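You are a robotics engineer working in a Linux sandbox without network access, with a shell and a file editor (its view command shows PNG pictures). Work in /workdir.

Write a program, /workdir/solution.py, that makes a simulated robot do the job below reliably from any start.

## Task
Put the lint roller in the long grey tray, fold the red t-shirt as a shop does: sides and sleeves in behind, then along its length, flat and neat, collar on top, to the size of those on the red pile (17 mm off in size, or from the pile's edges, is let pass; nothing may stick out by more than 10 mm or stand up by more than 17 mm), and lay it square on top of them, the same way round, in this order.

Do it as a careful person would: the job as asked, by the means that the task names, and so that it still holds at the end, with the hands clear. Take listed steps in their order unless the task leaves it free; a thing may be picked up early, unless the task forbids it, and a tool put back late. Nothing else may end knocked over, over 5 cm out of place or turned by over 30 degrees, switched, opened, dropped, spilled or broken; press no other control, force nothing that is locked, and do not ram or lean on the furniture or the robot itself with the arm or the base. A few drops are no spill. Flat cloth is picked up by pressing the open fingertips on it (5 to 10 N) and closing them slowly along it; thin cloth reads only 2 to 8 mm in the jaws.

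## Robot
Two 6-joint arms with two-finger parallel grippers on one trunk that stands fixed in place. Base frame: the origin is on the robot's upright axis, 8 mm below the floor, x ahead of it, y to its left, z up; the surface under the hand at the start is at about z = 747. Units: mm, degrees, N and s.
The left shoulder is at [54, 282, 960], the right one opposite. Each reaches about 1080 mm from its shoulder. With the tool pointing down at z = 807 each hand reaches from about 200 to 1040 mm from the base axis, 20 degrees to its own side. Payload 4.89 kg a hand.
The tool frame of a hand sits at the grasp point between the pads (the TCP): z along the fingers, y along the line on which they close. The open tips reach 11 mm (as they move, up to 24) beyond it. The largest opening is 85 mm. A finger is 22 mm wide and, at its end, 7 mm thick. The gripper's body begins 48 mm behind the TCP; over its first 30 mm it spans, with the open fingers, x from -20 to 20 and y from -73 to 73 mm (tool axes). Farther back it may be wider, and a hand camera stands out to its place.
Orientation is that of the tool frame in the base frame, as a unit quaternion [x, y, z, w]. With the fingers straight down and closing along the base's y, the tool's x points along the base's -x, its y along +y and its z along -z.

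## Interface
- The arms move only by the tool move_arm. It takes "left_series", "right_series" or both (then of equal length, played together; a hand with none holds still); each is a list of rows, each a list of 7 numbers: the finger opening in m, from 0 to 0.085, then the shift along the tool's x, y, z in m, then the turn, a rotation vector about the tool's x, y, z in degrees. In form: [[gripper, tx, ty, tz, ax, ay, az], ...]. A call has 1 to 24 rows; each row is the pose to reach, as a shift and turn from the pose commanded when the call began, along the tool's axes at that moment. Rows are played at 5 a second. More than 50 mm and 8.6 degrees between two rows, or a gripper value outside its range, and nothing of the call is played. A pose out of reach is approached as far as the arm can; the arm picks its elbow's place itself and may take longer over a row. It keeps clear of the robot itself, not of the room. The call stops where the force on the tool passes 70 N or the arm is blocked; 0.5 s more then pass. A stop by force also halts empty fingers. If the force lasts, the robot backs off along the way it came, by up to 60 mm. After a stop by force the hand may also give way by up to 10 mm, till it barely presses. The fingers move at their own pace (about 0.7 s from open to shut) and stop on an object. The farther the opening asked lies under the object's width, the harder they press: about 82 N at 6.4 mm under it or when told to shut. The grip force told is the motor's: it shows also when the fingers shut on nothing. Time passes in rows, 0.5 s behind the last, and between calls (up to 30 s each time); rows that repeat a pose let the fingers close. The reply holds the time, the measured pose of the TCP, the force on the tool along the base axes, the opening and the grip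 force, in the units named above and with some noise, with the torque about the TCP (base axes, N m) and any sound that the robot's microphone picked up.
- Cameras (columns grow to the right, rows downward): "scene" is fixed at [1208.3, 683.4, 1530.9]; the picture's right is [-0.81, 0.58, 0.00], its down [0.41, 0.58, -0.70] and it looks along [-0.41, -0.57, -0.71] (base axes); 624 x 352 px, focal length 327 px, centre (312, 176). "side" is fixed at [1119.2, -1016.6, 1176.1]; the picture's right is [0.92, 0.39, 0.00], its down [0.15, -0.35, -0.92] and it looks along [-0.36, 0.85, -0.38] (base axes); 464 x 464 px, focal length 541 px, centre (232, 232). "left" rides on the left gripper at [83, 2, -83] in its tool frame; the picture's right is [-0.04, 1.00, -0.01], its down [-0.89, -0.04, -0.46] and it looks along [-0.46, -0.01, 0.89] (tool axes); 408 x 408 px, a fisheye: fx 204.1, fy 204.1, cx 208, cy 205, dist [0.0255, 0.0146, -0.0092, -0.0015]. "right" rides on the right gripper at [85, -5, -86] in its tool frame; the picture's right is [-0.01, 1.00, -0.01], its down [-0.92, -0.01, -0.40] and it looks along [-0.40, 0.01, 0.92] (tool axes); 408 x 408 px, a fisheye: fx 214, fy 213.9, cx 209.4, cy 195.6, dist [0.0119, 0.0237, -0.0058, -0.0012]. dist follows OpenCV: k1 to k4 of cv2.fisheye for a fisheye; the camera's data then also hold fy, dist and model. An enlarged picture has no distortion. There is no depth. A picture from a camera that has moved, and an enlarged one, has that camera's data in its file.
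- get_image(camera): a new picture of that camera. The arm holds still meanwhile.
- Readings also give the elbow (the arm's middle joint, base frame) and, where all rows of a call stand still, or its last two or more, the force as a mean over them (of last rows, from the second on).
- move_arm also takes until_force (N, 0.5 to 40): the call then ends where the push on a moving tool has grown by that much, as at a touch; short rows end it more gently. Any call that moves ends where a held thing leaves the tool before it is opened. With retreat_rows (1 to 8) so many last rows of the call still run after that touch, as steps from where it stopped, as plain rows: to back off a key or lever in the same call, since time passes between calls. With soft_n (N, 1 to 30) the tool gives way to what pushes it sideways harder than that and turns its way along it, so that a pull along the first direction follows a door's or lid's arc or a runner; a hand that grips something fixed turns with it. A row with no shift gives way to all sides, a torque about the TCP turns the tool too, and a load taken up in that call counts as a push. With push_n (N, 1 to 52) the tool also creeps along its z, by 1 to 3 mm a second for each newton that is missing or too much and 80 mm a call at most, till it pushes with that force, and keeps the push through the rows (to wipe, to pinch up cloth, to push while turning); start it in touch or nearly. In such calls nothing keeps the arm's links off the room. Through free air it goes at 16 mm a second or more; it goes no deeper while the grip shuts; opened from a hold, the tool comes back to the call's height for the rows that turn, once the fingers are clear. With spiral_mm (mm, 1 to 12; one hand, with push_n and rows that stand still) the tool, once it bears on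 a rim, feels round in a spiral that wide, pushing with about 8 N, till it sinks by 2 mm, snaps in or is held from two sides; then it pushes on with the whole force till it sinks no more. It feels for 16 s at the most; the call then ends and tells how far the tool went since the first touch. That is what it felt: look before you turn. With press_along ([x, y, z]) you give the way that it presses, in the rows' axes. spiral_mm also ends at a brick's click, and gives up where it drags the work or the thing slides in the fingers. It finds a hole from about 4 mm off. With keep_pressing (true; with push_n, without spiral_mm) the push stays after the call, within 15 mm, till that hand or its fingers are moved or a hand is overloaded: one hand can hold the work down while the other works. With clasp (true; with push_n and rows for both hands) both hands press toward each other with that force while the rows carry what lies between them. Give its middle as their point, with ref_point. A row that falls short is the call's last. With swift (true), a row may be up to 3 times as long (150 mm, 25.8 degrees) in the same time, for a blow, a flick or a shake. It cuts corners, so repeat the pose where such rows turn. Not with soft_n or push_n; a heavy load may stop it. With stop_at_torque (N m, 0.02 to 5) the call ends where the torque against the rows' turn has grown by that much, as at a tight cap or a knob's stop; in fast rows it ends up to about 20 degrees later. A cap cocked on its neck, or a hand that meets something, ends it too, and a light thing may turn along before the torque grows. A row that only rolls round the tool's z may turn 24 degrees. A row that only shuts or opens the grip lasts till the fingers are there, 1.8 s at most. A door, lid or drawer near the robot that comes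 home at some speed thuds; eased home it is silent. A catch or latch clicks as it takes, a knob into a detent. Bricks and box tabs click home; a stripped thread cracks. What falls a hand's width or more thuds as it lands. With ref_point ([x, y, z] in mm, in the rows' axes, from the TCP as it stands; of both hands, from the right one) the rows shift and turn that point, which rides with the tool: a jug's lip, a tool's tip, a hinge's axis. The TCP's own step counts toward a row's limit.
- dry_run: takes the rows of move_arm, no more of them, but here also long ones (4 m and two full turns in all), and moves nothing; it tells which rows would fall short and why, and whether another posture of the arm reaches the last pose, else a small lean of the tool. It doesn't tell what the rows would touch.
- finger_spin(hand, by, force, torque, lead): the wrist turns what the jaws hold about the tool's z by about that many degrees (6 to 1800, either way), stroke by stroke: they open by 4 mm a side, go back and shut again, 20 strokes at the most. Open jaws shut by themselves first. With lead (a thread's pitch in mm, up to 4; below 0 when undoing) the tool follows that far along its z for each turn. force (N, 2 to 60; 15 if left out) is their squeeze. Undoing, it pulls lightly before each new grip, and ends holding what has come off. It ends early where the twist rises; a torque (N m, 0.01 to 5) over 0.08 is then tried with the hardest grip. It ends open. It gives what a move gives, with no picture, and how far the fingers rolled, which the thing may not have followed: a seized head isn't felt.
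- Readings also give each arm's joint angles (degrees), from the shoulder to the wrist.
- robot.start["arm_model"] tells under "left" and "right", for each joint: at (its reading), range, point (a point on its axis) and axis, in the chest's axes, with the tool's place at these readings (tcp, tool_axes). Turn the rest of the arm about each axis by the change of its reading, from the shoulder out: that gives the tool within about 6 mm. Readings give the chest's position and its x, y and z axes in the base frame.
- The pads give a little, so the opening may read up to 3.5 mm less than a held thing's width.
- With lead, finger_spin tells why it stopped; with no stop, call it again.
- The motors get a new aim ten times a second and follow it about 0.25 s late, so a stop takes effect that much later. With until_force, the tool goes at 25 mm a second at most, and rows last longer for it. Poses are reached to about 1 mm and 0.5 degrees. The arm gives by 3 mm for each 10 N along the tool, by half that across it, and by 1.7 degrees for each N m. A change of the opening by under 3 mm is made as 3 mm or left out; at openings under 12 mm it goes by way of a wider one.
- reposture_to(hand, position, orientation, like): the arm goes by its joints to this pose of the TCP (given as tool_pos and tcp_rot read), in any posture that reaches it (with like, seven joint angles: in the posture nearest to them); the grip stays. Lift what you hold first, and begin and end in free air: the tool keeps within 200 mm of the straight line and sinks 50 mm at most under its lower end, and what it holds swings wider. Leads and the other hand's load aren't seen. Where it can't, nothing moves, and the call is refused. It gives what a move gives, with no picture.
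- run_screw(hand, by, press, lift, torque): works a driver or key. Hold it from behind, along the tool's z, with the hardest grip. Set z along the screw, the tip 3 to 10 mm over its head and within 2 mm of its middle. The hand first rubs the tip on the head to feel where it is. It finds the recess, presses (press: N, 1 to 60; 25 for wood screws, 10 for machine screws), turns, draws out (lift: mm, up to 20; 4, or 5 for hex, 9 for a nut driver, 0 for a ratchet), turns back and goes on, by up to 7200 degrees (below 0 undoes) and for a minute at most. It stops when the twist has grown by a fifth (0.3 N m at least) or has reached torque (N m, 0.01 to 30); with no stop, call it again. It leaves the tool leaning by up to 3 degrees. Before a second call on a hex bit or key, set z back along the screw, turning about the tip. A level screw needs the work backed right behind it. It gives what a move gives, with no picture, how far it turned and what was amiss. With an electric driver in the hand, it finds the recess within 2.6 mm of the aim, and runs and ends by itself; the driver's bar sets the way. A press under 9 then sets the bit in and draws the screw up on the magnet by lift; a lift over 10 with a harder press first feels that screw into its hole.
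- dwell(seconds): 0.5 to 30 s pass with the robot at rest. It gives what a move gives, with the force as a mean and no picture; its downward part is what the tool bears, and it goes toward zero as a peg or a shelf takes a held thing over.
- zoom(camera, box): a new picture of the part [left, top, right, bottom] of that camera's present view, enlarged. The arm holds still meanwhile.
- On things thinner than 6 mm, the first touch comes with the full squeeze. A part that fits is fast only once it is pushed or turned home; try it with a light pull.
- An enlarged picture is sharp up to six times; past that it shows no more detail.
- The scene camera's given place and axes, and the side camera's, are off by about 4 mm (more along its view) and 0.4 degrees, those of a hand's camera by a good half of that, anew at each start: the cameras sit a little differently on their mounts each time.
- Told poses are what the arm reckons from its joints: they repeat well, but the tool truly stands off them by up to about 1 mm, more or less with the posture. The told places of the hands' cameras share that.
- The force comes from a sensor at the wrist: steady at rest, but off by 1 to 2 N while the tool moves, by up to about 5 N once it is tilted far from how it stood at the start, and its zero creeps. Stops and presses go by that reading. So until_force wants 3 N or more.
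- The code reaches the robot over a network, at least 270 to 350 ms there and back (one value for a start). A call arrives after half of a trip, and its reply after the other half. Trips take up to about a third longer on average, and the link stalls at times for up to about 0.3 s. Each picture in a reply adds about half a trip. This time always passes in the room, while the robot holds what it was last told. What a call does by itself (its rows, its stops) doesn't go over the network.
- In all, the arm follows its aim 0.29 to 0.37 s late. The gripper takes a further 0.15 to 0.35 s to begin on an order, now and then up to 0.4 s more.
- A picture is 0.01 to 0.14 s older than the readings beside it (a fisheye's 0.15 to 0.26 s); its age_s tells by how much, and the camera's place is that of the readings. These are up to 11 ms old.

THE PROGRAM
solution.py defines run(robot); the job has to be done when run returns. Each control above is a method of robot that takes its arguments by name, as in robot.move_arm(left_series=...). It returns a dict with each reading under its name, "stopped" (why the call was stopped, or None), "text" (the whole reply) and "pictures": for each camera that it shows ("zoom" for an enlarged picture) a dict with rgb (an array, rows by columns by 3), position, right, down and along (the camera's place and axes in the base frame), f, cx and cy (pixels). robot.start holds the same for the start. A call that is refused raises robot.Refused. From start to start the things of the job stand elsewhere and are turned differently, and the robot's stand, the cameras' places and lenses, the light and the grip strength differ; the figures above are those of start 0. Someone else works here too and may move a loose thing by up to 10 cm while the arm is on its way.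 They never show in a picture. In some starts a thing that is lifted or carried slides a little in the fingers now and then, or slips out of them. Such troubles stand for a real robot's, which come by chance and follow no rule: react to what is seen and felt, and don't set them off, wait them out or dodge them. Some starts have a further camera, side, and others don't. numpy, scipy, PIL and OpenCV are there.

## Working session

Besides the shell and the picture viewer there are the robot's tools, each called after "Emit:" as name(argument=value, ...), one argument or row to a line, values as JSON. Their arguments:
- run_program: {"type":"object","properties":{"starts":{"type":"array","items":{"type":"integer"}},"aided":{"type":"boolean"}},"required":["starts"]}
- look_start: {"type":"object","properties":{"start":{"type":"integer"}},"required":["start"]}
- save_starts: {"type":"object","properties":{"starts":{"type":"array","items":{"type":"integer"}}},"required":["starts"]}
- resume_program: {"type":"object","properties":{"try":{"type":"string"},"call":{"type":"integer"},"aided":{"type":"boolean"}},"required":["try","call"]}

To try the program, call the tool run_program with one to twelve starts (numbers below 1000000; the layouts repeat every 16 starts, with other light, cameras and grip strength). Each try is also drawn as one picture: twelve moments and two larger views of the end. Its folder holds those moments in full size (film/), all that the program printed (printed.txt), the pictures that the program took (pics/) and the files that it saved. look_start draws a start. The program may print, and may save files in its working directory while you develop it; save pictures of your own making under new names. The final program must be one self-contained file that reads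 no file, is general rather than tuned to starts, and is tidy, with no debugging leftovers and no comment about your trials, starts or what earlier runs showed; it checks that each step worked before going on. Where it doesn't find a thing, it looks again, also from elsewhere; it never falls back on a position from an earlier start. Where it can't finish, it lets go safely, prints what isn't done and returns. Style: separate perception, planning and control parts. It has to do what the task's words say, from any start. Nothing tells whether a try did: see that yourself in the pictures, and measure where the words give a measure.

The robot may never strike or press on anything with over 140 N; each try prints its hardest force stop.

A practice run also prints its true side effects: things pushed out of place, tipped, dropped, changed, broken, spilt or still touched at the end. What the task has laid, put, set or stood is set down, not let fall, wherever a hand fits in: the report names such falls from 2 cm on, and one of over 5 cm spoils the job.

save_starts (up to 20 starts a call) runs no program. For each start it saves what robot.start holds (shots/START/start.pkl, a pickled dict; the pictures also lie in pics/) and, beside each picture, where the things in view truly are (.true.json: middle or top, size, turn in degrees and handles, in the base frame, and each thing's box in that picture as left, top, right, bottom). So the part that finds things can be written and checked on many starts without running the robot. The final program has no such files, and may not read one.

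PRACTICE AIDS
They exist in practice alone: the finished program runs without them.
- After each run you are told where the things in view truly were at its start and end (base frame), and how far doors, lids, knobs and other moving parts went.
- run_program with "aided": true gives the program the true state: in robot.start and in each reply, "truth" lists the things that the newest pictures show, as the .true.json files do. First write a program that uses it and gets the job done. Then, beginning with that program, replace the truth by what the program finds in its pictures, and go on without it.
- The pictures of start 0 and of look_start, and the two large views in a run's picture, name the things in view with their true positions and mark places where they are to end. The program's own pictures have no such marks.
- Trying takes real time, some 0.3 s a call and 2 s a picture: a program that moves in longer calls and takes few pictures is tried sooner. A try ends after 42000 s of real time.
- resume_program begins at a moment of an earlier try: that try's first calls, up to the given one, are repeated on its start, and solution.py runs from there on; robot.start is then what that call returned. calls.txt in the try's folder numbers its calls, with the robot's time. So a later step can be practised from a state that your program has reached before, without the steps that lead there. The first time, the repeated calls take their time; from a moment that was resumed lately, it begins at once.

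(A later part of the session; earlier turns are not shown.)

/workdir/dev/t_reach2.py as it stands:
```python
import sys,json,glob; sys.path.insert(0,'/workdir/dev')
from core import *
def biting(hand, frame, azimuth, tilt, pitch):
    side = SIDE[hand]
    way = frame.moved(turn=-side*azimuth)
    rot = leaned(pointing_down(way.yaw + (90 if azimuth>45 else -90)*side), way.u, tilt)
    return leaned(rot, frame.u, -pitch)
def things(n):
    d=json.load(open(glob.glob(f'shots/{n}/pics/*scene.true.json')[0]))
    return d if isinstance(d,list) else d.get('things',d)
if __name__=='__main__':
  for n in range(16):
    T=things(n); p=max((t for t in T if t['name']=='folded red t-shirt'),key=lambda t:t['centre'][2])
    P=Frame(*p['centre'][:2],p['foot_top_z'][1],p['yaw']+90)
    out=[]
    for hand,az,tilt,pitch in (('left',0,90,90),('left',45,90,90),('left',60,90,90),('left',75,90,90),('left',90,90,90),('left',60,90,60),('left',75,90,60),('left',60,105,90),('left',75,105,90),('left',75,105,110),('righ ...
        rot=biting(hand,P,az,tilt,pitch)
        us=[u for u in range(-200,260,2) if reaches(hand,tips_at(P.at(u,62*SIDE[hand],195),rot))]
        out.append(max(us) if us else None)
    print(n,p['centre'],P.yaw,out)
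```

```bash
cd /workdir && sed -n 720,1200p dev/core.py
```

```text
                            np.degrees((a.rot.inv() * b.rot).magnitude()) / self.TURN_RATE, 1e-3)
                        for a, b in zip(way, way[1:])] for way in ways.values()], 0)
        times = np.r_[0, np.cumsum(legs)]
        ticks = np.linspace(0, times[-1], int(np.ceil(times[-1] * self.ROWS_PER_SECOND)) + 1)[1:]
        rows = {}
        for hand, way in ways.items():
            tcps = np.stack([np.interp(ticks, times, axis) for axis in np.array([pose.tcp for pose in way]).T], 1)
            rots = Slerp(times, Rotation.concatenate([pose.rot for pose in way]))(ticks)
            rows[hand] = [Pose(tcps[i], rots[i], way[leg].grip) for i, leg in enumerate(np.searchsorted(times, ticks))]
        return self.play(rows, **options)

    def travel(self, goals, clear):
        """Takes empty hands to their goals, keeping the TCP above the height `clear` on the way."""
        def raised(hand, pose):
            return within_reach(hand, pose.shifted((clear - pose.tcp[2]) * UP)) if pose.tcp[2] < clear else pose

        ways = {}
        for hand, goal in goals.items():
            start, end = raised(hand, self.pose(hand)), raised(hand, goal)
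            turns = [(pose.rot * pointing_down(0).inv()).as_rotvec() for pose in (start, end)]
            halfway = Pose((start.tcp + end.tcp) / 2, Rotation.from_rotvec(np.mean(turns, 0)) * pointing_down(0),
                           goal.grip)
            ways[hand] = [start, halfway, end, goal]
        try:
            self.follow(ways)
        except FellShort:
            if len(goals) == 1:
                raise
            for hand in sorted(goals, key=lambda hand: -SIDE[hand] * goals[hand].tcp[1]):
                self.travel({hand: goals[hand]}, clear)

    def feel_down(self, hand, depth):
        """Lowers a hand till it touches; gives its fingertips' height, or None if it met nothing."""
        touched = self.follow({hand: [self.pose(hand).shifted(-depth * UP)]}, 22, until_force=4)
        tcp, rot, _ = self.pose(hand)
        return tcp[2] - tip_depth(rot, self.gap(hand)) if touched else None

    def set_grip(self, hand, grip):
        self.grip[hand] = grip
        self.reading = self.robot.move_arm(**{f'{hand}_series': [[grip / 1000, 0, 0, 0, 0, 0, 0]] * 2})

    def pinch(self, poses, press):
        """Presses the open fingertips on cloth and shuts them; gives the gaps that remain."""
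        self.follow({hand: [pose.shifted(12 * UP)] for hand, pose in poses.items()})
        unloaded = {hand: self.push(hand) for hand in poses}
        poses = {hand: pose.shifted(-press * UP) for hand, pose in poses.items()}
        self.play({hand: [pose.shifted(up * UP) for up in (6.5, 2.5, 0.7, 0)] for hand, pose in poses.items()})
        for _ in range(3):
            missing = {hand: 5 - (self.push(hand) - unloaded[hand]) for hand in poses}
            if all(-5 < force < 2.5 for force in missing.values()):
                break
            poses = {hand: pose.shifted(-0.3 * missing[hand] * UP) for hand, pose in poses.items()}
            self.play({hand: [pose] for hand, pose in poses.items()})
        self.play({hand: [self.pose(hand).shifted(up * UP, 0) for up in (0.5, 1.0, 1.5)] for hand in poses})
        return {hand: self.gap(hand) for hand in poses}

    def bite(self, poses, ahead):
        """Slides the lower fingers under a fold and shuts the hands; gives the gaps that remain."""
        self.follow({hand: [pose.shifted(12 * UP - 25 * ahead), pose.shifted(-25 * ahead), pose]
                     for hand, pose in poses.items()}, 60)
        self.play({hand: [pose.shifted(step * ahead, 0) for step in (0.5, 1.0, 1.5)] for hand, pose in poses.items()})
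        return {hand: self.gap(hand) for hand in poses}

    def let_go(self, hands, opening, retreat=(5, 15, 35, 60)):
        """Opens the fingers a little and draws them back along themselves."""
        self.play({hand: [self.pose(hand).shifted(self.pose(hand).rot.apply([0, 0, -back]), opening)
                          for back in (0.6, 1.2, 1.8, 2.4, *retreat)] for hand in hands})


class Eyes:
    """Finds things with the cameras, moving the hands to where they see them well."""
    WORK = Frame(770, 0, 747)
    STATIONS = ((690, 330), (600, 150), (720, 470), (520, 380))

    def __init__(self, robot, arms):
        self.robot, self.arms = robot, arms
        self.table = self.WORK.z

    def picture(self, camera):
        return self.robot.get_image(camera=camera)['pictures'][camera]

    def close_view(self, hand, frame, radius):
        """What the hand's camera shows about a place, enlarged where that adds detail."""
        camera = self.picture(hand)
        size = np.array(camera['rgb'].shape[1::-1])
        corners = project(camera, frame.at(radius * np.array([1, 1, -1, -1, 1, -1, 0, 0]),
                                           radius * np.array([1, -1, 1, -1, 0, 0, 1, -1])))
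        low, high = np.clip(corners.min(0), 0, size), np.clip(corners.max(0), 0, size)
        if 20 < min(high - low) and max(high - low) < 0.65 * size[0]:
            camera = self.robot.zoom(camera=hand, box=[int(edge) for edge in (*low, *high)])['pictures']['zoom']
        return TopView(camera, frame, radius, radius)

    def move_over(self, places, height):
        """Brings the cameras of some hands over places; a hand without a place stands aside."""
        goals = {hand: viewpoint(hand, Frame(*places[hand][:2], self.table), height) if hand in places
                 else parked(hand, self.table) for hand in SIDE}
        self.arms.travel(goals, self.table + 150)

    def survey(self, station):
        self.move_over({hand: (station[0], side * station[1]) for hand, side in SIDE.items()}, 440)
        return [self.picture(hand) for hand in SIDE]

    def spot(self, finder, level, cameras):
        """Roughly where a thing is on the whole table, or None."""
        found = [finder(TopView(camera, self.WORK._replace(z=self.table + level), 380, 690, 2.0)) for camera in cameras]
        ranked = [(not thing.whole, thing.frame.distance(camera['position']), thing.frame)
                  for thing, camera in zip(found, cameras) if thing]
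        return min(ranked)[2] if ranked else None

    def hints(self, finder, level, last_seen):
        """Places to look for a thing at: where it was last, then where other views show it."""
        yield last_seen
        for station in self.STATIONS:
            yield self.spot(finder, level, self.survey(station))
        yield self.spot(finder, level, [self.picture('scene')])

    def locate(self, name, finder, last_seen, level, radius, height):
        """A thing measured from right above, its outline taken to lie `level` over the table."""
        for place in self.hints(finder, level, last_seen):
            for _ in range(3 if place else 0):
                hand = hand_for(place)
                self.move_over({hand: (place.x - 0.14 * radius, place.y)}, height)
                thing = finder(self.close_view(hand, Frame(place.x, place.y, self.table + level), radius))
                if thing and thing.whole and thing.frame.distance(place) < 50:
                    return at_level(thing, self.table)
                place = thing.frame if thing else self.spot(finder, level, [self.picture(hand)])
                if place is None:
                    break
        raise Trouble(f'the {name} was not found')


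class Job:
    """The steps of the task, each checked before the next begins."""

    def __init__(self, robot):
        self.arms = Arms(robot)
        self.eyes = Eyes(robot, self.arms)
        self.seen = {}
        self.table_felt = False
        self.shirt = self.pile = self.last_side = self.strip = self.packet = None
        # For each thing: its finder, its outline's level, the radius to view and the camera's height.
        self.things = {
            'lint roller': (find_roller, 24, 170, 300),
            'tray': (find_tray, 22, 185, 340),
            'shirt': (find_shirt, 3, 330, 440),
            'pile': (lambda view: find_folded(view, (180, 300), (640, -1000)), 52, 160, 390),
            'strip': (lambda view: find_folded(view, (370, 490), self.seen['strip']), 8, 290, 420),
            'folded shirt': (lambda view: find_folded(view, (170, 310), self.seen['folded shirt']), 20, 165, 340),
            'stack': (lambda view: find_folded(view, (170, 330), self.pile.frame), 76, 160, 400),
        }

    @property
    def table(self):
        return self.eyes.table

    def locate(self, name):
        finder, *view = self.things[name]
        thing = self.eyes.locate(name, finder, self.seen.get(name), *view)
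        self.seen[name] = thing.frame
        return thing

    def look_around(self):
        cameras = self.eyes.survey(Eyes.STATIONS[0])
        self.eyes.table = table_height(*cameras, Eyes.WORK)
        for name in ('lint roller', 'tray', 'shirt', 'pile'):
            self.seen[name] = self.eyes.spot(*self.things[name][:2], cameras)
        self.shirt = self.locate('shirt')

    # The lint roller

    def stow_roller(self):
        """Puts the roller in the tray; where the tray's hand cannot reach it, the other one brings it nearer."""
        self.look_around()
        tray, tray_stays, roller = self.locate('tray'), False, None
        for _ in range(12):
            before, roller = roller, self.locate('lint roller')
            roller_stays = before is not None and roller.frame.distance(before.frame) < 8
            if roller.frame.distance(tray.frame) < tray.length / 2 and lies_in(roller, self.locate('tray')):
                return
            tray_hand = hand_for(tray.frame)
            turn = 180 * (abs(wrap(roller.frame.yaw - 10 * SIDE[tray_hand])) > 90)
            hold = roller.frame.moved(ROLL_BALANCE * roller.length, 0, turn)
            ahead = -hold.local(roller.frame.at())[0]
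            hand = tray_hand if can_take(tray_hand, hold) else OTHER[tray_hand]
            try:
                if not self.pick_roller(hand, roller, hold, roller_stays):
                    continue
                if hand != tray_hand:
                    self.lay_roller(hand, relay_place(self.shirt, hand, ahead))
                    continue
                if self.roller_to_tray(hand, hold, tray, ahead, tray_stays):
                    continue
            except Slipped:
                self.seen['lint roller'] = Frame(*self.arms.pose(hand).tcp)
                self.arms.set_grip(hand, 60)
            former, tray = tray, self.locate('tray')
            tray_stays = tray.frame.distance(former.frame) < 8
        raise Trouble('the lint roller would not go into the tray')

    def pick_roller(self, hand, roller, hold, roller_stays):
        """Takes the roller where it balances and lifts it; tells whether the hand has it."""
        arms = self.arms
        arms.travel({hand: roll_pose(hand, hold, 70, OPEN), OTHER[hand]: parked(OTHER[hand], self.table)},
                    self.table + 94)
        if not (roller_stays or roller_lies_at(self.eyes.picture(hand), at_level(roller, self.table + 26))):
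            return False
        arms.follow({hand: [roll_pose(hand, hold, 52, 68)]}, 80)
        support = arms.feel_down(hand, 80)
        arms.follow({hand: [arms.pose(hand).shifted(9 * UP)]})
        arms.set_grip(hand, 0)
        held = 30 < arms.gap(hand) < 58
        if held and support is not None and not self.table_felt:
            self.eyes.table, self.table_felt = support, True
        if held:
            self.carry_roller(hand, [arms.pose(hand).shifted(CARRY_HEIGHT * UP)], 100)
        else:
            arms.set_grip(hand, 68)
            arms.follow({hand: [arms.pose(hand).shifted(60 * UP)]})
        return held

    def carry_roller(self, hand, way, speed=180):
        try:
            self.arms.follow({hand: way}, speed)
        finally:
            if self.arms.gap(hand) < 10:
                raise Slipped('the lint roller slipped out')

    def lay_roller(self, hand, place):
        """Sets the held roller down at a place by touch, and lets go of it."""
        place = place._replace(z=self.table)
        self.carry_roller(hand, [roll_pose(hand, place, 5 + CARRY_HEIGHT)])
        for _ in range(2):
            touch = self.arms.feel_down(hand, CARRY_HEIGHT + 10)
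            if touch is None or touch < self.table + 18:
                break
        self.arms.set_grip(hand, max(40, self.arms.gap(hand)) + 15)
        self.arms.follow({hand: [self.arms.pose(hand).shifted(60 * UP)]}, 150)
        self.seen['lint roller'] = place

    def roller_to_tray(self, hand, origin, tray, ahead, tray_stays):
        """Brings the roller in past the pile; takes it back to `origin` if the tray has been moved."""
        place = tray.frame.moved(ahead)._replace(z=self.table)
        gate = Frame(min(place.x, 900), place.y - 280 * SIDE[hand], self.table, place.yaw)
        halfway = Frame(*(origin.at() + gate.at()) / 2)
        way = [within_reach(hand, tips_at(frame.at(height=5 + CARRY_HEIGHT), pointing_down(frame.yaw)))
               for frame in (halfway, gate) if (origin.y - gate.y) * SIDE[hand] < 0]
        self.carry_roller(hand, way + [roll_pose(hand, place, 5 + CARRY_HEIGHT)])
        arrived = tray_stays or tray_lies_at(self.eyes.picture(hand), at_level(tray, self.table + 22))
        if way and not arrived:
            self.carry_roller(hand, way[::-1])
        self.lay_roller(hand, place if arrived else origin)
        return arrived

    # The shirt

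    def take_cloth(self, poses, least_gap, press):
        """Pinches cloth with both hands, pressing deeper each time that one gets too little."""
        for attempt in range(3):
            self.arms.travel({hand: pose.shifted(50 * UP) for hand, pose in poses.items()}, self.table + 70)
            if min(self.arms.pinch(poses, press + attempt).values()) > least_gap:
                return
            self.arms.let_go(poses, poses['left'].grip)
        raise Trouble('the fingers did not get hold of the cloth')

    def carry_cloth(self, ways, speed):
        self.arms.follow(ways, speed)
        if not all(self.arms.holds(hand) for hand in ways):
            raise Slipped('the cloth slipped out of the fingers')

    def leave_cloth(self, ways, opening, speed):
        self.arms.let_go(ways, opening, ())
        self.arms.follow({hand: [pose._replace(grip=opening) for pose in way] for hand, way in ways.items()}, speed)

    def measure_pile(self):
        """Finds the pile, and the height of its top by touch."""
        pile = self.locate('pile')
        hand = hand_for(pile.frame)
        self.arms.travel({hand: tips_at(pile.frame.at(height=85), pointing_down(0), 40)}, self.table + 110)
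        top = self.arms.feel_down(hand, 70)
        if top is None:
            raise Trouble('the top of the pile was not felt')
        self.pile = at_level(pile, top)

    def fold_sides(self):
        """Lifts the shirt by one fold line and lays it down to and fro, so that both sides end behind."""
        self.measure_pile()
        self.last_side, pinches = pinch_points(at_level(self.locate('shirt'), self.table + 2))
        self.stand_clear()
        for place, plans in side_fold_plans(self.last_side, pinches, self.pile):
            if self.arms.could_follow({hand: [plan[0], *itertools.chain(*plan[1:])] for hand, plan in plans.items()}):
                break
        else:
            raise Trouble('the shirt lies out of reach')
        self.take_cloth(stage(plans, 0), 1.5, 0.5)
        for index, speed in ((1, 220), (2, 150), (3, 110)):
            self.carry_cloth(stage(plans, index), speed)
        self.leave_cloth(stage(plans, 4), 22, 100)
        self.seen['strip'] = place.moved(220)
        self.strip = self.locate('strip')
        if abs(self.strip.width - self.pile.width) > 30 or self.strip.sticks_out > 30:
            raise Trouble('the sides did not end behind the shirt')

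    def fold_length(self):
        """Lifts the strip by its waist and lays it down toward the robot, the hem's half underneath."""
        pinches, up, down = plan_length_fold(at_level(self.strip, self.table + 2), self.last_side)
        self.take_cloth(pinches, 3.5, 1)
        self.carry_cloth(up, 150)
        self.carry_cloth(down, 130)
        self.arms.let_go(SIDE, 30)
        self.seen['folded shirt'] = self.strip.frame.moved(-35)
        self.packet = self.locate('folded shirt')
        if abs(self.packet.length - self.pile.length) > 35:
            raise Trouble('the fold did not come out at the middle')

    def bite_fold(self):
        """Takes the folded shirt by its fold; gives the ways that bring it to the pile."""
        for _ in range(3):
            self.pile = at_level(self.locate('pile'), self.pile.frame.z)
            self.stand_clear()
            for bites, up, over, down, off in carry_plans(self.strip, self.packet, self.pile):
                spare = {hand: [pose.shifted(-20 * self.pile.frame.u) for pose in (down[hand][-1], *off[hand])]
                         for hand in SIDE}
                if self.arms.could_follow({hand: [bites[hand], *up[hand], *over[hand], *down[hand], *spare[hand]]
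                                           for hand in SIDE}):
                    break
            else:
                raise Trouble('the pile lies out of reach')
            ahead = self.packet.frame.u
            self.arms.travel({hand: bites[hand].shifted(45 * UP - 25 * ahead) for hand in SIDE}, self.table + 150)
            if min(self.arms.bite(bites, ahead).values()) > 2.5:
                return up, over, down, off
            self.arms.let_go(SIDE, 40)
            self.packet = self.locate('folded shirt')
        raise Trouble('the fingers did not get hold of the fold')

    def stack(self):
        """Lays the folded shirt on the pile, collar first, and pats it flat."""
        *ways, off = self.bite_fold()
        for way, speed in zip(ways, (150, 180, 120)):
            self.carry_cloth(way, speed)
        self.leave_cloth(off, 30, 80)
        hand, pats = hand_for(self.pile.frame), plan_pats(self.pile)
        self.arms.travel({OTHER[hand]: parked(OTHER[hand], self.table)}, self.table + 170)
        self.arms.travel({hand: pats[0]}, self.table + 170)
        self.arms.play({hand: pats})
        self.seen['stack'] = self.pile.frame
        faults = faults_of(self.locate('stack'), self.pile)
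        if faults:
            raise Trouble(f'the shirt lies on the pile, but {" and ".join(faults)}')

    def stand_clear(self):
        self.eyes.move_over({}, 0)

    def give_up(self):
        """Sets down what the hands still hold, lets go of it and stands clear."""
        holding = [hand for hand in SIDE if self.arms.holds(hand)]
        if holding:
            drop = min(self.arms.pose(hand).tcp[2] for hand in holding) - self.table - 30
            ways = {hand: [self.arms.pose(hand).shifted(-drop * UP)] for hand in holding}
            with contextlib.suppress(Trouble):
                self.arms.follow(ways, 25, until_force=5)
            with contextlib.suppress(Trouble):
                self.arms.let_go(holding, min(OPEN, 22 + max(map(self.arms.gap, holding))))
        with contextlib.suppress(Trouble):
            self.stand_clear()


def run(robot):
    job = Job(robot)
    steps = [('put the lint roller in the tray', job.stow_roller),
             ('fold the sides in', job.fold_sides),
             ('fold the shirt along its length', job.fold_length),
             ('lay it square on the pile', job.stack),
             ('take the hands clear', job.stand_clear)]
    for number, (_, step) in enumerate(steps):
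        try:
            step()
        except (Trouble, robot.Refused) as trouble:
            print(f'Stopped: {trouble}. Not done: {"; ".join(name for name, _ in steps[number:])}.')
            with contextlib.suppress(robot.Refused):
                job.give_up()
            return
    print('Done: the lint roller is in the tray and the folded shirt is on the pile.')
```

```bash
cd /workdir && cat dev/exp_023.py && cat dev/wrap.py && cat dev/sw.py && cat dev/t_side.py && cat dev/e.py | head -80 && ls runs | tail -30
```

```text
import sys; sys.path.insert(0,'/workdir/dev')
from wrap import *
@guarded
def run(robot):
    j=Dev(robot)
    j.stow_roller(); j.fold_sides(); log('VAR',j.last_side,r(flap_hold(j.strip))); j.fold_length()
    try: j.stack()
    except Trouble as t: log('note',t)
    j.final('END'); j.stand_clear()
"""development harness: logs calls, truth and pictures"""
import os,time,pickle,traceback,numpy as np,cv2
import core
from core import *
T0=time.time()
def log(*a):
    with open('log.txt','a') as f: print(*a,file=f)
def start_no(): return int(os.getcwd().split('start')[-1].split('_')[0])
def r(x,n=0): 
    x=np.round(np.array(x,float),n); return (x.astype(int) if n==0 else x).tolist()
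class Proxy:
    def __init__(s,robot):
        s.robot=robot; s.start=robot.start; s.Refused=robot.Refused; s.truth={}; s.n=0; s.lastpic=None; s.note(robot.start)
    def note(s,rep):
        for t in sorted(rep.get('truth') or [],key=lambda t:t.get('centre',[0,0,0])[2]): s.truth[t['name']]=t
    def __getattr__(s,name):
        f=getattr(s.robot,name)
        def call(**kw):
            rep=f(**kw); s.note(rep); s.n+=1
            for k,c in (rep.get('pictures') or {}).items():
                s.lastpic=c; pickle.dump((c,dict(s.truth)),open(f'c{s.n:03d}_{kw.get("camera")}_{k}.pkl','wb'))
            if name=='dry_run' and 'short' in rep['text']: log(' dry',rep['text'][:260].replace('\n',' '))
            if name=='move_arm':
                with open('moves.txt','a') as o:
                    print(s.n,f"[{rep['t']:.0f}] rt{time.time()-T0:.0f}",*[f"{h[0]}:{r(rep[h+'_tool_pos'],1)} g{rep[h+'_finger_gap']} F{rep[h+'_ft_force']}" for h in SIDE if h+'_series' in kw],rep['stopped'] or '',[l[:300] for l in rep['text'].split('\n') if 'short' in l] or '',*[(k,rep[k]) for k in rep if 'short' in k or 'sound' in k or 'heard' in k],file=o)
            return rep
        return call
def rect(c,frame,hl,hw,step=1.):
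    u,v=np.meshgrid(np.arange(hl,-hl,-step),np.arange(hw,-hw,-step),indexing='ij')
    return cv2.remap(c['rgb'],project(c,frame.at(u,v)).astype(np.float32)-.5,None,cv2.INTER_CUBIC)[...,::-1]
class Dev(Job):
    def __init__(s,robot):
        s.p=Proxy(robot); Job.__init__(s,s.p); s.k=0
        pinch=s.arms.pinch
        def p2(*a,**k):
            g=pinch(*a,**k); log(' pinch',g); return g
        s.arms.pinch=p2
        bite=s.arms.bite
        def b2(*a,**k):
            g=bite(*a,**k); log(' bite',list(g.values()),[s.arms.push(h) for h in g]); return g
        s.arms.bite=b2
    def locate(s,name):
        t=Job.locate(s,name); s.k+=1
        tn={'tray':'long grey tray','shirt':'red t-shirt','pile':'folded red t-shirt','lint roller':'lint roller'}.get(name)
        tr=s.p.truth.get(tn)
        log(f"[{s.arms.reading['t']:.0f}] #{s.p.n} rt{time.time()-T0:.0f}",name,r(t.frame,1),*([r(t.length),r(t.width)] if name!='shirt' else []),*(['true',tr['centre'],tr.get('yaw')] if tr else []))
        if name in('strip','folded shirt','stack'):
            log('   widths',r(t.widths[::3]),'out',r(t.sticks_out)); s.rep(name,t.frame)
        if name not in('pile',): cv2.imwrite(f"t{s.k:02d}_{name.split()[0]}.png",rect(s.p.lastpic,Frame(t.frame.x,t.frame.y,s.table+s.things[name][1]),s.things[name][2]-20,min(s.things[name][2]-20,150 if name=='strip' else 999)))
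        return t
    def rep(s,tag,frame):
        t=s.p.truth.get('red t-shirt')
        if not t: return
        f=lambda q:r([*frame.local(q),q[2]-frame.z])
        log('  ',tag,'own',[f(q) for q in t['own_corners']],'neck',f(t['neck']),'mid',f(t['centre']),'top',r(t['top_z']-frame.z),'corn',[f(q)[:2] for q in t['corners']])
    def stereo(s,tag,P,hand='right'):
        cs=[]
        for v in (-40,40):
            s.arms.travel({hand:viewpoint(hand,P.moved(-10,v),300),OTHER[hand]:parked(OTHER[hand],s.table)},P.z+100)
            s.eyes.close_view(hand,P._replace(z=P.z+20),130); cs.append(s.p.lastpic)
        pickle.dump((cs,P),open(f'stereo_{tag}.pkl','wb'))
    def final(s,tag):
        t=s.p.truth['folded red t-shirt']; s.rep(tag,Frame(*t['centre'][:2],t['foot_top_z'][1],t['yaw']+90))
    def peek(s,tag,frame):
        s.p.get_image(camera='scene'); s.rep(tag,frame)
    def snap(s,name,p,rad=170,cams=('side','scene'),n=1):
        for cam in [c for c in cams if c in s.p.start['pictures']][:n]:
            c=s.p.start['pictures'][cam]; h,w=c['rgb'].shape[:2]
            u=project(c,p); k=rad*c['f']/np.linalg.norm(np.array(p)-c['position']); kv=k*h/w
            if w>h: k*=1.3;kv*=1.3
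            k=min(k,w/2);kv=min(kv,h/2); u=np.clip(u,[k,kv],[w-k,h-kv])
            q=s.p.zoom(camera=cam,box=[int(u[0]-k),int(u[1]-kv),int(u[0]+k),int(u[1]+kv)])
            cv2.imwrite(f'v_{name}_{cam}.png',q['pictures']['zoom']['rgb'][...,::-1])
def guarded(f):
    def run(robot):
        try: f(robot)
        except Exception: log(traceback.format_exc()); print('EXC')
    return run
import glob,re,ast,sys,numpy as np
rows=[]
for b in sys.argv[1:]:
  for d in sorted(glob.glob(f'runs/{b}_*')):
    t=open(d+'/log.txt').read().replace(', ',',')
    m=re.search(r'strip own (\S+) neck (\S+)',t)
    if not m: continue
    w=ast.literal_eval(m[1]); n=ast.literal_eval(m[2]); W=ast.literal_eval(re.search(r'widths (\S+)',t)[1])
    mv=[l.replace(', ',',') for l in open(d+'/moves.txt')]
    P=[[(ast.literal_eval(a),float(g)) for a,g in re.findall(r'[lr]:(\S+) g([\d.]+)',l)] for l in mv]
    i=[k for k,p in enumerate(P) if len(p)==2 and max(g for _,g in p)<6 and p[0][0][2]>1050][0]
    A,B,C=[np.array(sorted(q for q,_ in P[k])) for k in (i-1,i,i+2)]
    side=int(np.sign(B[0,1]-C[0,1])); yaw=lambda X:np.degrees(np.arctan2(*(X[1]-X[0])[1::-1]))
    lo,up=(w[1],w[0]) if side>0 else (w[0],w[1]); sl,su=(w[2],w[3]) if side>0 else (w[3],w[2])
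    N=int(d.split('start')[-1])
    rows.append((N%16,f"{d[5:8]} {N} L{N%16} s{side:+d} W{W[0]},{W[-1]} hem lo{side*lo[1]} up{side*up[1]} slv lo{side*sl[1]} up{side*su[1]} nk{side*n[1]} g{[g for _,g in sorted(P[i])]} turn{side*(yaw(B)-yaw(A)):.0f} shift{side*(C[0,1]-A[0,1]):.0f} d{np.linalg.norm(A[1]-A[0]):.0f}>{np.linalg.norm(B[1]-B[0]):.0f}"))
for _,r in sorted(rows): print(r)
import sys,glob,pickle; sys.path.insert(0,'/workdir/dev')
from core import *
from t_reach2 import things
for n in range(16):
    T=things(n); p=max((t for t in T if t['name']=='folded red t-shirt'),key=lambda t:t['centre'][2])
    P=Frame(*p['centre'][:2],p['foot_top_z'][1],p['yaw']+90); tz=P.z-62
    pile=Folded(P,221,np.array([181.]),0,True)
    sh=[t for t in T if t['name']=='red t-shirt'][0]
    o=np.array(sh['own_corners'],float); yaw=heading(np.array(sh['neck'])-sh['centre'])
    hem=Frame(*sh['neck'][:2],tz+2,yaw).moved(-434)
    out=hem.at(*np.vstack([cut_outline(s) for s in (1,-1)]).T)[:,:2]
    side=-1 if n in(8,9,10,12,15) else 1; pl=list(itertools.islice(side_fold_plans(side,[(hem.moved(u,side*v),u) for u,v in (HEM_SWEEP[0],SHOULDER_SWEEP[0])],pile),5))
    print(n,np.round(hem),len(pl),np.round(pl[0][0]),{h:round(float(np.degrees(np.arccos(min(1,-q[0].rot.apply([0,0,1])[2]))))) for h,q in pl[0][1].items()})
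"""aided batch digest: one line per start + montage (packet, final stack with the pile's true box)"""
import sys,glob,re,ast,pickle; sys.path.insert(0,'/workdir/dev')
from wrap import *
from mont import mont
ims=[]
for d in sorted(glob.glob(f'runs/{sys.argv[1]}_*')):
    o=d.split('start')[-1]; N=o; ends=[]
    for l in open(d+'/log.txt'):
        l=l.strip().replace(', ',',')
        if l.startswith('VAR'): o+=' '+l[4:]
        elif m:=re.match(r'\[\d+\] #\d+ rt\d+ (strip|folded shirt|stack) (\[.*\]) (\d+)',l): cur=m[1]; L=m[3]
        elif l.startswith('widths'):
            w=ast.literal_eval(l.split()[1]); o+=f' |{L}{[w[0],w[len(w)//2],w[-1]]}o{l.split()[-1]}'.replace(', ',',')
        elif m:=re.match(r'END own (\S+) neck (\S+) mid (\S+) top (\d+) corn (\S+)',l): o+=f' t{m[4]}'; ends=m
        elif l.startswith(('core.','note','solution.')) or 'Error' in l: o+=' !'+l[-40:]
    if ends:
        own=ast.literal_eval(ends[1]); o+=f' hem{own[0][:2]}{own[1][:2]} nk{ast.literal_eval(ends[2])[:2]} {ends[5]}'.replace(', ',',')
    print(o)
    a=sorted(glob.glob(d+'/t*_folded.png')); f=sorted(glob.glob(d+'/c*_zoom.pkl'))
    if not(a and ends): continue
    n=[int(m[1]) for l in open(d+'/log.txt') if (m:=re.match(r'\[\d+\] #(\d+) rt\d+ stack',l))][-1]
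    c,T=pickle.load(open(glob.glob(d+f'/c{n:03d}_*.pkl')[0],'rb')); t=T['folded red t-shirt']; P=Frame(*t['centre'][:2],t['foot_top_z'][1]+14,t['yaw']+90)
    im=rect(c,P,140,125).copy(); cv2.rectangle(im,(125-90,140-110),(125+90,140+110),(0,255,0),1); cv2.putText(im,N,(2,14),0,.5,(255,0,0),1)
    ims.append(np.hstack([cv2.imread(a[-1])[5:-5,20:-20],im]))
cv2.imwrite('dev/a.png',mont(ims,3))
021_start297
021_start298
021_start299
021_start300
021_start301
021_start303
022_start288
022_start290
022_start291
022_start292
022_start294
022_start296
022_start297
022_start298
022_start299
022_start300
022_start301
022_start303
023_start305
023_start309
023_start310
023_start311
023_start312
023_start313
023_start314
023_start316
023_start318
023_start319
023_start328
023_start332
```

```bash
cd /workdir && diff dev/core_022.py dev/core_023.py
```

```text
363,369c363,370
< HEM_SWEEP = ((25, 91),
<              ((204, 372, 0), (144, 346, 0), (44, 290, 0), (-56, 225, 0), (-106, 185, 0)),
<              ((-82, 160, 0), (-49, 135, 3), (-10, 100, 10), (19, 64, 20), (48, 47, 25), (68, 29, 28), (79, 10, 30)))
< SHOULDER_SWEEP = ((411, 87),
<                   ((193, 374, 0), (133, 348, 0), (33, 291, 0), (-67, 225, 0), (-117, 185, 0)),
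<                   ((-102, 158, 0), (-76, 137, 3), (-22, 112, 8), (23, 80, 15), (52, 55, 22), (69, 31, 26),
<                    (79, 10, 28)))
---
> HEM_SWEEP = (
>     (25, 92),
>     ((202, 372, 0), (142, 345, 0), (42, 286, 0), (-58, 222, 0), (-109, 185, 0)),
>     ((-84, 160, 0), (-50, 135, 3), (-10, 100, 10), (20, 64, 20), (49, 47, 25), (69, 29, 28), (80, 10, 30)))
> SHOULDER_SWEEP = (
>     (411, 85),
>     ((197, 373, 0), (137, 347, 0), (38, 290, 0), (-60, 225, 0), (-110, 185, 0)),
>     ((-96, 158, 0), (-72, 137, 3), (-21, 112, 8), (22, 80, 15), (50, 55, 22), (67, 31, 26), (77, 10, 28)))
370a372
> SWEEP_LEANS = ((0, 26), (12, 26), (12, 30), (18, 34), (22, 38), (26, 42))    # of both hands, toward the collar
376c378
< ABREAST_LEAN, FLAP_HOLD, FLAP_TWISTS = 15, 146, (2.5, 9)
---
> ABREAST_LEAN, FLAP_HOLD, FLAP_TWISTS = 15, 146, (4, 9)
545,552c547,561
< def side_fold_plans(shirt, side, pinches, pile):
<     """Frames for the strip, each with the hands' sweeps; first those in which the hands lean the least."""
<     hem = shirt.frame.moved(-CUT_MIDDLE)
<     strips = [hem.moved(abs(turn), shift, turn) for shift in range(-120, 181, 20) for turn in (-7, 0, 7)]
<     strips = sorted((strip for strip in strips if abs(strip.at(200)[1] - pile.frame.y) > PILE_CLEARANCE),
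<                     key=lambda strip: abs(strip.at(200)[1] - 20) + 4 * abs(strip.yaw - pile.frame.yaw))
<     for leans in ((0, 26), (12, 26), (12, 30), (18, 34), (22, 38), (26, 42)):
<         for strip, far in itertools.product(strips[:16], SIDE):
---
> def strip_places(hem, pile, turns):
>     """Frames for the strip's hem that keep clear of the pile; first those in front of the robot."""
>     places = [hem.moved(abs(turn), shift, turn) for shift in range(-120, 181, 20) for turn in turns]
>     return sorted((place for place in places if abs(place.at(200)[1] - pile.frame.y) > PILE_CLEARANCE),
>                   key=lambda place: abs(place.at(200)[1] - 20) + 4 * abs(place.yaw - pile.frame.yaw))[:16]
> 
> 
> def side_fold_plans(side, pinches, pile):
>     """Frames for the strip, each with the hands' sweeps; first those in which the hands lean the least.
> 
>     Last come those that turn the collar toward the pinched side, since the hem's corner then lags.
>     """
>     hem = pinches[0][0].moved(-pinches[0][1], -side * HEM_SWEEP[0][1])
>     for turns, leans in itertools.product(((0, -7 * side), (7 * side,)), SWEEP_LEANS):
>         for strip, far in itertools.product(strip_places(hem, pile, turns), SIDE):
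997,998c1006
<         shirt = at_level(self.locate('shirt'), self.table + 2)
<         self.last_side, pinches = pinch_points(shirt)
---
>         self.last_side, pinches = pinch_points(at_level(self.locate('shirt'), self.table + 2))
1000c1008
<         for place, plans in side_fold_plans(shirt, self.last_side, pinches, self.pile):
---
>         for place, plans in side_fold_plans(self.last_side, pinches, self.pile):
1040c1048
<             self.arms.travel({hand: pose.shifted(45 * UP - 25 * ahead) for hand, pose in bites.items()}, self.table + 150)
---
>             self.arms.travel({hand: bites[hand].shifted(45 * UP - 25 * ahead) for hand in SIDE}, self.table + 150)
1069a1078
>             ways = {hand: [self.arms.pose(hand).shifted(-drop * UP)] for hand in holding}
1071c1080
<                 self.arms.follow({hand: [self.arms.pose(hand).shifted(-drop * UP)] for hand in holding}, 25, until_force=5)
---
>                 self.arms.follow(ways, 25, until_force=5)
```

```bash
cd /workdir && python dev/sw.py 019 021 022 023 2>&1 | tail -60; python dev/t_side.py
```

```text
021 288 L0 s+1 W172,168 hem lo-9 up21 slv lo71 up-75 nk-1 g[4.0, 3.1] turn3 shift80 d374>373
022 288 L0 s+1 W167,167 hem lo2 up16 slv lo73 up-71 nk-1 g[3.7, 3.1] turn0 shift81 d374>376
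023 305 L1 s+1 W176,170 hem lo-26 up18 slv lo67 up-69 nk7 g[4.1, 3.6] turn0 shift19 d372>375
019 274 L2 s+1 W174,166 hem lo-18 up29 slv lo65 up-66 nk7 g[4.0, 3.2] turn-0 shift45 d371>379
021 290 L2 s+1 W187,167 hem lo-25 up31 slv lo70 up-71 nk-4 g[4.3, 3.3] turn2 shift40 d373>374
022 290 L2 s+1 W181,171 hem lo-34 up15 slv lo59 up-72 nk-1 g[4.3, 3.3] turn-1 shift41 d373>376
021 291 L3 s+1 W180,160 hem lo-29 up29 slv lo55 up-69 nk-7 g[3.6, 2.4] turn1 shift-60 d373>380
022 291 L3 s+1 W172,164 hem lo-21 up16 slv lo67 up-69 nk3 g[3.6, 2.8] turn-1 shift-59 d373>383
019 276 L4 s+1 W173,170 hem lo7 up57 slv lo83 up-59 nk-3 g[2.1, 2.3] turn-0 shift38 d374>375
021 292 L4 s+1 W188,168 hem lo-28 up33 slv lo41 up-70 nk-3 g[4.0, 3.2] turn-5 shift50 d374>378
022 292 L4 s+1 W178,168 hem lo-22 up15 slv lo52 up-72 nk-2 g[4.0, 3.2] turn-7 shift57 d374>378
019 277 L5 s+1 W183,178 hem lo-22 up27 slv lo70 up-63 nk-1 g[3.9, 3.2] turn-0 shift99 d374>374
023 309 L5 s+1 W172,170 hem lo-7 up28 slv lo57 up-65 nk-3 g[2.5, 3.6] turn1 shift100 d374>375
019 278 L6 s+1 W177,170 hem lo-13 up25 slv lo78 up-67 nk-12 g[4.3, 3.6] turn-7 shift-4 d374>375
021 294 L6 s+1 W183,173 hem lo-30 up55 slv lo54 up-66 nk11 g[3.2, 3.2] turn-5 shift-4 d374>381
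022 294 L6 s+1 W177,168 hem lo-31 up21 slv lo59 up-71 nk7 g[3.8, 3.2] turn-7 shift-3 d374>381
023 310 L6 s+1 W172,163 hem lo-19 up13 slv lo73 up-74 nk2 g[4.3, 3.3] turn-7 shift-3 d371>376
019 279 L7 s+1 W181,172 hem lo-25 up25 slv lo64 up-73 nk-3 g[3.9, 3.1] turn-0 shift58 d374>375
023 311 L7 s+1 W177,169 hem lo-15 up29 slv lo72 up-69 nk3 g[4.0, 3.7] turn1 shift59 d376>376
019 280 L8 s-1 W192,171 hem lo-46 up19 slv lo35 up-70 nk0 g[3.6, 2.7] turn9 shift45 d369>377
021 296 L8 s-1 W185,172 hem lo-26 up29 slv lo63 up-67 nk-2 g[3.7, 2.7] turn9 shift41 d375>381
022 296 L8 s-1 W174,170 hem lo-22 up21 slv lo65 up-69 nk-4 g[2.7, 2.7] turn6 shift41 d376>378
023 312 L8 s-1 W177,164 hem lo-7 up30 slv lo39 up-65 nk-3 g[3.9, 3.1] turn8 shift61 d375>377
023 328 L8 s-1 W177,154 hem lo-9 up24 slv lo73 up-70 nk-12 g[3.9, 3.7] turn9 shift81 d371>378
019 281 L9 s-1 W185,173 hem lo-32 up41 slv lo65 up-67 nk-3 g[4.0, 3.2] turn-0 shift1 d343>347
021 297 L9 s-1 W182,161 hem lo-26 up42 slv lo24 up-67 nk-11 g[4.4, 4.0] turn2 shift1 d346>352
022 297 L9 s-1 W170,165 hem lo-6 up21 slv lo35 up-67 nk-5 g[3.6, 4.0] turn-1 shift3 d348>350
023 313 L9 s-1 W186,167 hem lo-31 up31 slv lo34 up-73 nk-10 g[2.8, 3.2] turn-0 shift-0 d346>351
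019 282 L10 s-1 W180,164 hem lo-23 up31 slv lo66 up-66 nk-1 g[4.1, 4.1] turn-1 shift64 d373>379
021 298 L10 s-1 W190,174 hem lo-40 up29 slv lo57 up-70 nk-5 g[4.4, 3.6] turn1 shift69 d372>374
022 298 L10 s-1 W178,175 hem lo-35 up18 slv lo28 up-69 nk-5 g[3.6, 3.6] turn-2 shift69 d374>380
023 314 L10 s-1 W182,170 hem lo-29 up23 slv lo64 up-71 nk-5 g[4.0, 3.6] turn1 shift58 d375>382
019 283 L11 s+1 W180,174 hem lo-19 up30 slv lo68 up-64 nk3 g[3.6, 2.7] turn-6 shift136 d372>376
021 299 L11 s+1 W187,171 hem lo-26 up34 slv lo64 up-67 nk1 g[3.2, 3.2] turn-4 shift138 d373>376
022 299 L11 s+1 W176,166 hem lo-16 up26 slv lo76 up-70 nk-3 g[3.2, 3.2] turn-6 shift138 d372>376
021 300 L12 s-1 W196,167 hem lo-43 up38 slv lo36 up-71 nk-9 g[2.5, 1.7] turn8 shift27 d374>379
022 300 L12 s-1 W198,175 hem lo-58 up28 slv lo36 up-71 nk-5 g[2.8, 2.0] turn10 shift22 d373>380
019 285 L13 s+1 W175,165 hem lo-16 up29 slv lo38 up-65 nk1 g[3.9, 3.1] turn0 shift-20 d374>380
021 301 L13 s+1 W173,164 hem lo-20 up28 slv lo66 up-70 nk4 g[3.9, 3.3] turn-5 shift-2 d375>378
022 301 L13 s+1 W171,162 hem lo-27 up16 slv lo69 up-74 nk5 g[3.9, 3.3] turn-8 shift-1 d373>381
019 286 L14 s+1 W186,174 hem lo-26 up32 slv lo68 up-60 nk-10 g[3.9, 2.7] turn-1 shift0 d375>380
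023 318 L14 s+1 W176,168 hem lo-12 up22 slv lo58 up-70 nk-2 g[2.9, 2.3] turn2 shift-1 d374>379
021 303 L15 s-1 W181,159 hem lo-25 up30 slv lo51 up-70 nk-8 g[3.6, 2.4] turn3 shift12 d372>380
022 303 L15 s-1 W168,161 hem lo-21 up14 slv lo51 up-74 nk3 g[3.2, 2.8] turn1 shift14 d370>383
023 319 L15 s-1 W173,165 hem lo-6 up26 slv lo55 up-66 nk-3 g[2.8, 2.8] turn2 shift18 d371>377
0 [550. -32. 750.   1.] 5 [549.  28. 750.   1.] {'right': 0, 'left': 26}
1 [532. -41. 739.  10.] 5 [528. -21. 739.  10.] {'right': 0, 'left': 26}
2 [502. -25. 738.  -1.] 5 [502.  15. 738.  -1.] {'right': 0, 'left': 26}
3 [531.  69. 733.   6.] 5 [540. -11. 733.   6.] {'right': 0, 'left': 26}
4 [527. -15. 738.  -3.] 5 [537.  45. 738. -10.] {'right': 0, 'left': 26}
5 [541. -71. 733.  -1.] 5 [542.  29. 733.  -1.] {'right': 0, 'left': 26}
6 [522.  42. 736.   2.] 5 [529.  42. 736.  -5.] {'right': 0, 'left': 26}
7 [538. -48. 747.   2.] 5 [542.  52. 747.  -5.] {'right': 0, 'left': 26}
8 [528.   6. 747.   8.] 5 [534. -34. 747.   8.] {'left': 0, 'right': 26}
9 [527. -11. 741.  -0.] 5 [527.   9. 741.  -0.] {'left': 0, 'right': 26}
10 [544.  59. 739.  -3.] 5 [540.  -1. 739.  -3.] {'left': 0, 'right': 26}
11 [558. -65. 744.   3.] 5 [559.  75. 744.  -4.] {'right': 0, 'left': 26}
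12 [524. -14. 746.  10.] 5 [528. -33. 746.  10.] {'left': 0, 'right': 26}
13 [535.  33. 749.   5.] 5 [542.  34. 749.  -2.] {'right': 0, 'left': 26}
14 [561.  46. 752.   1.] 5 [561.  66. 752.   1.] {'right': 0, 'left': 26}
15 [547. -61. 750.   5.] 5 [547. -61. 750.   5.] {'left': 0, 'right': 26}
```

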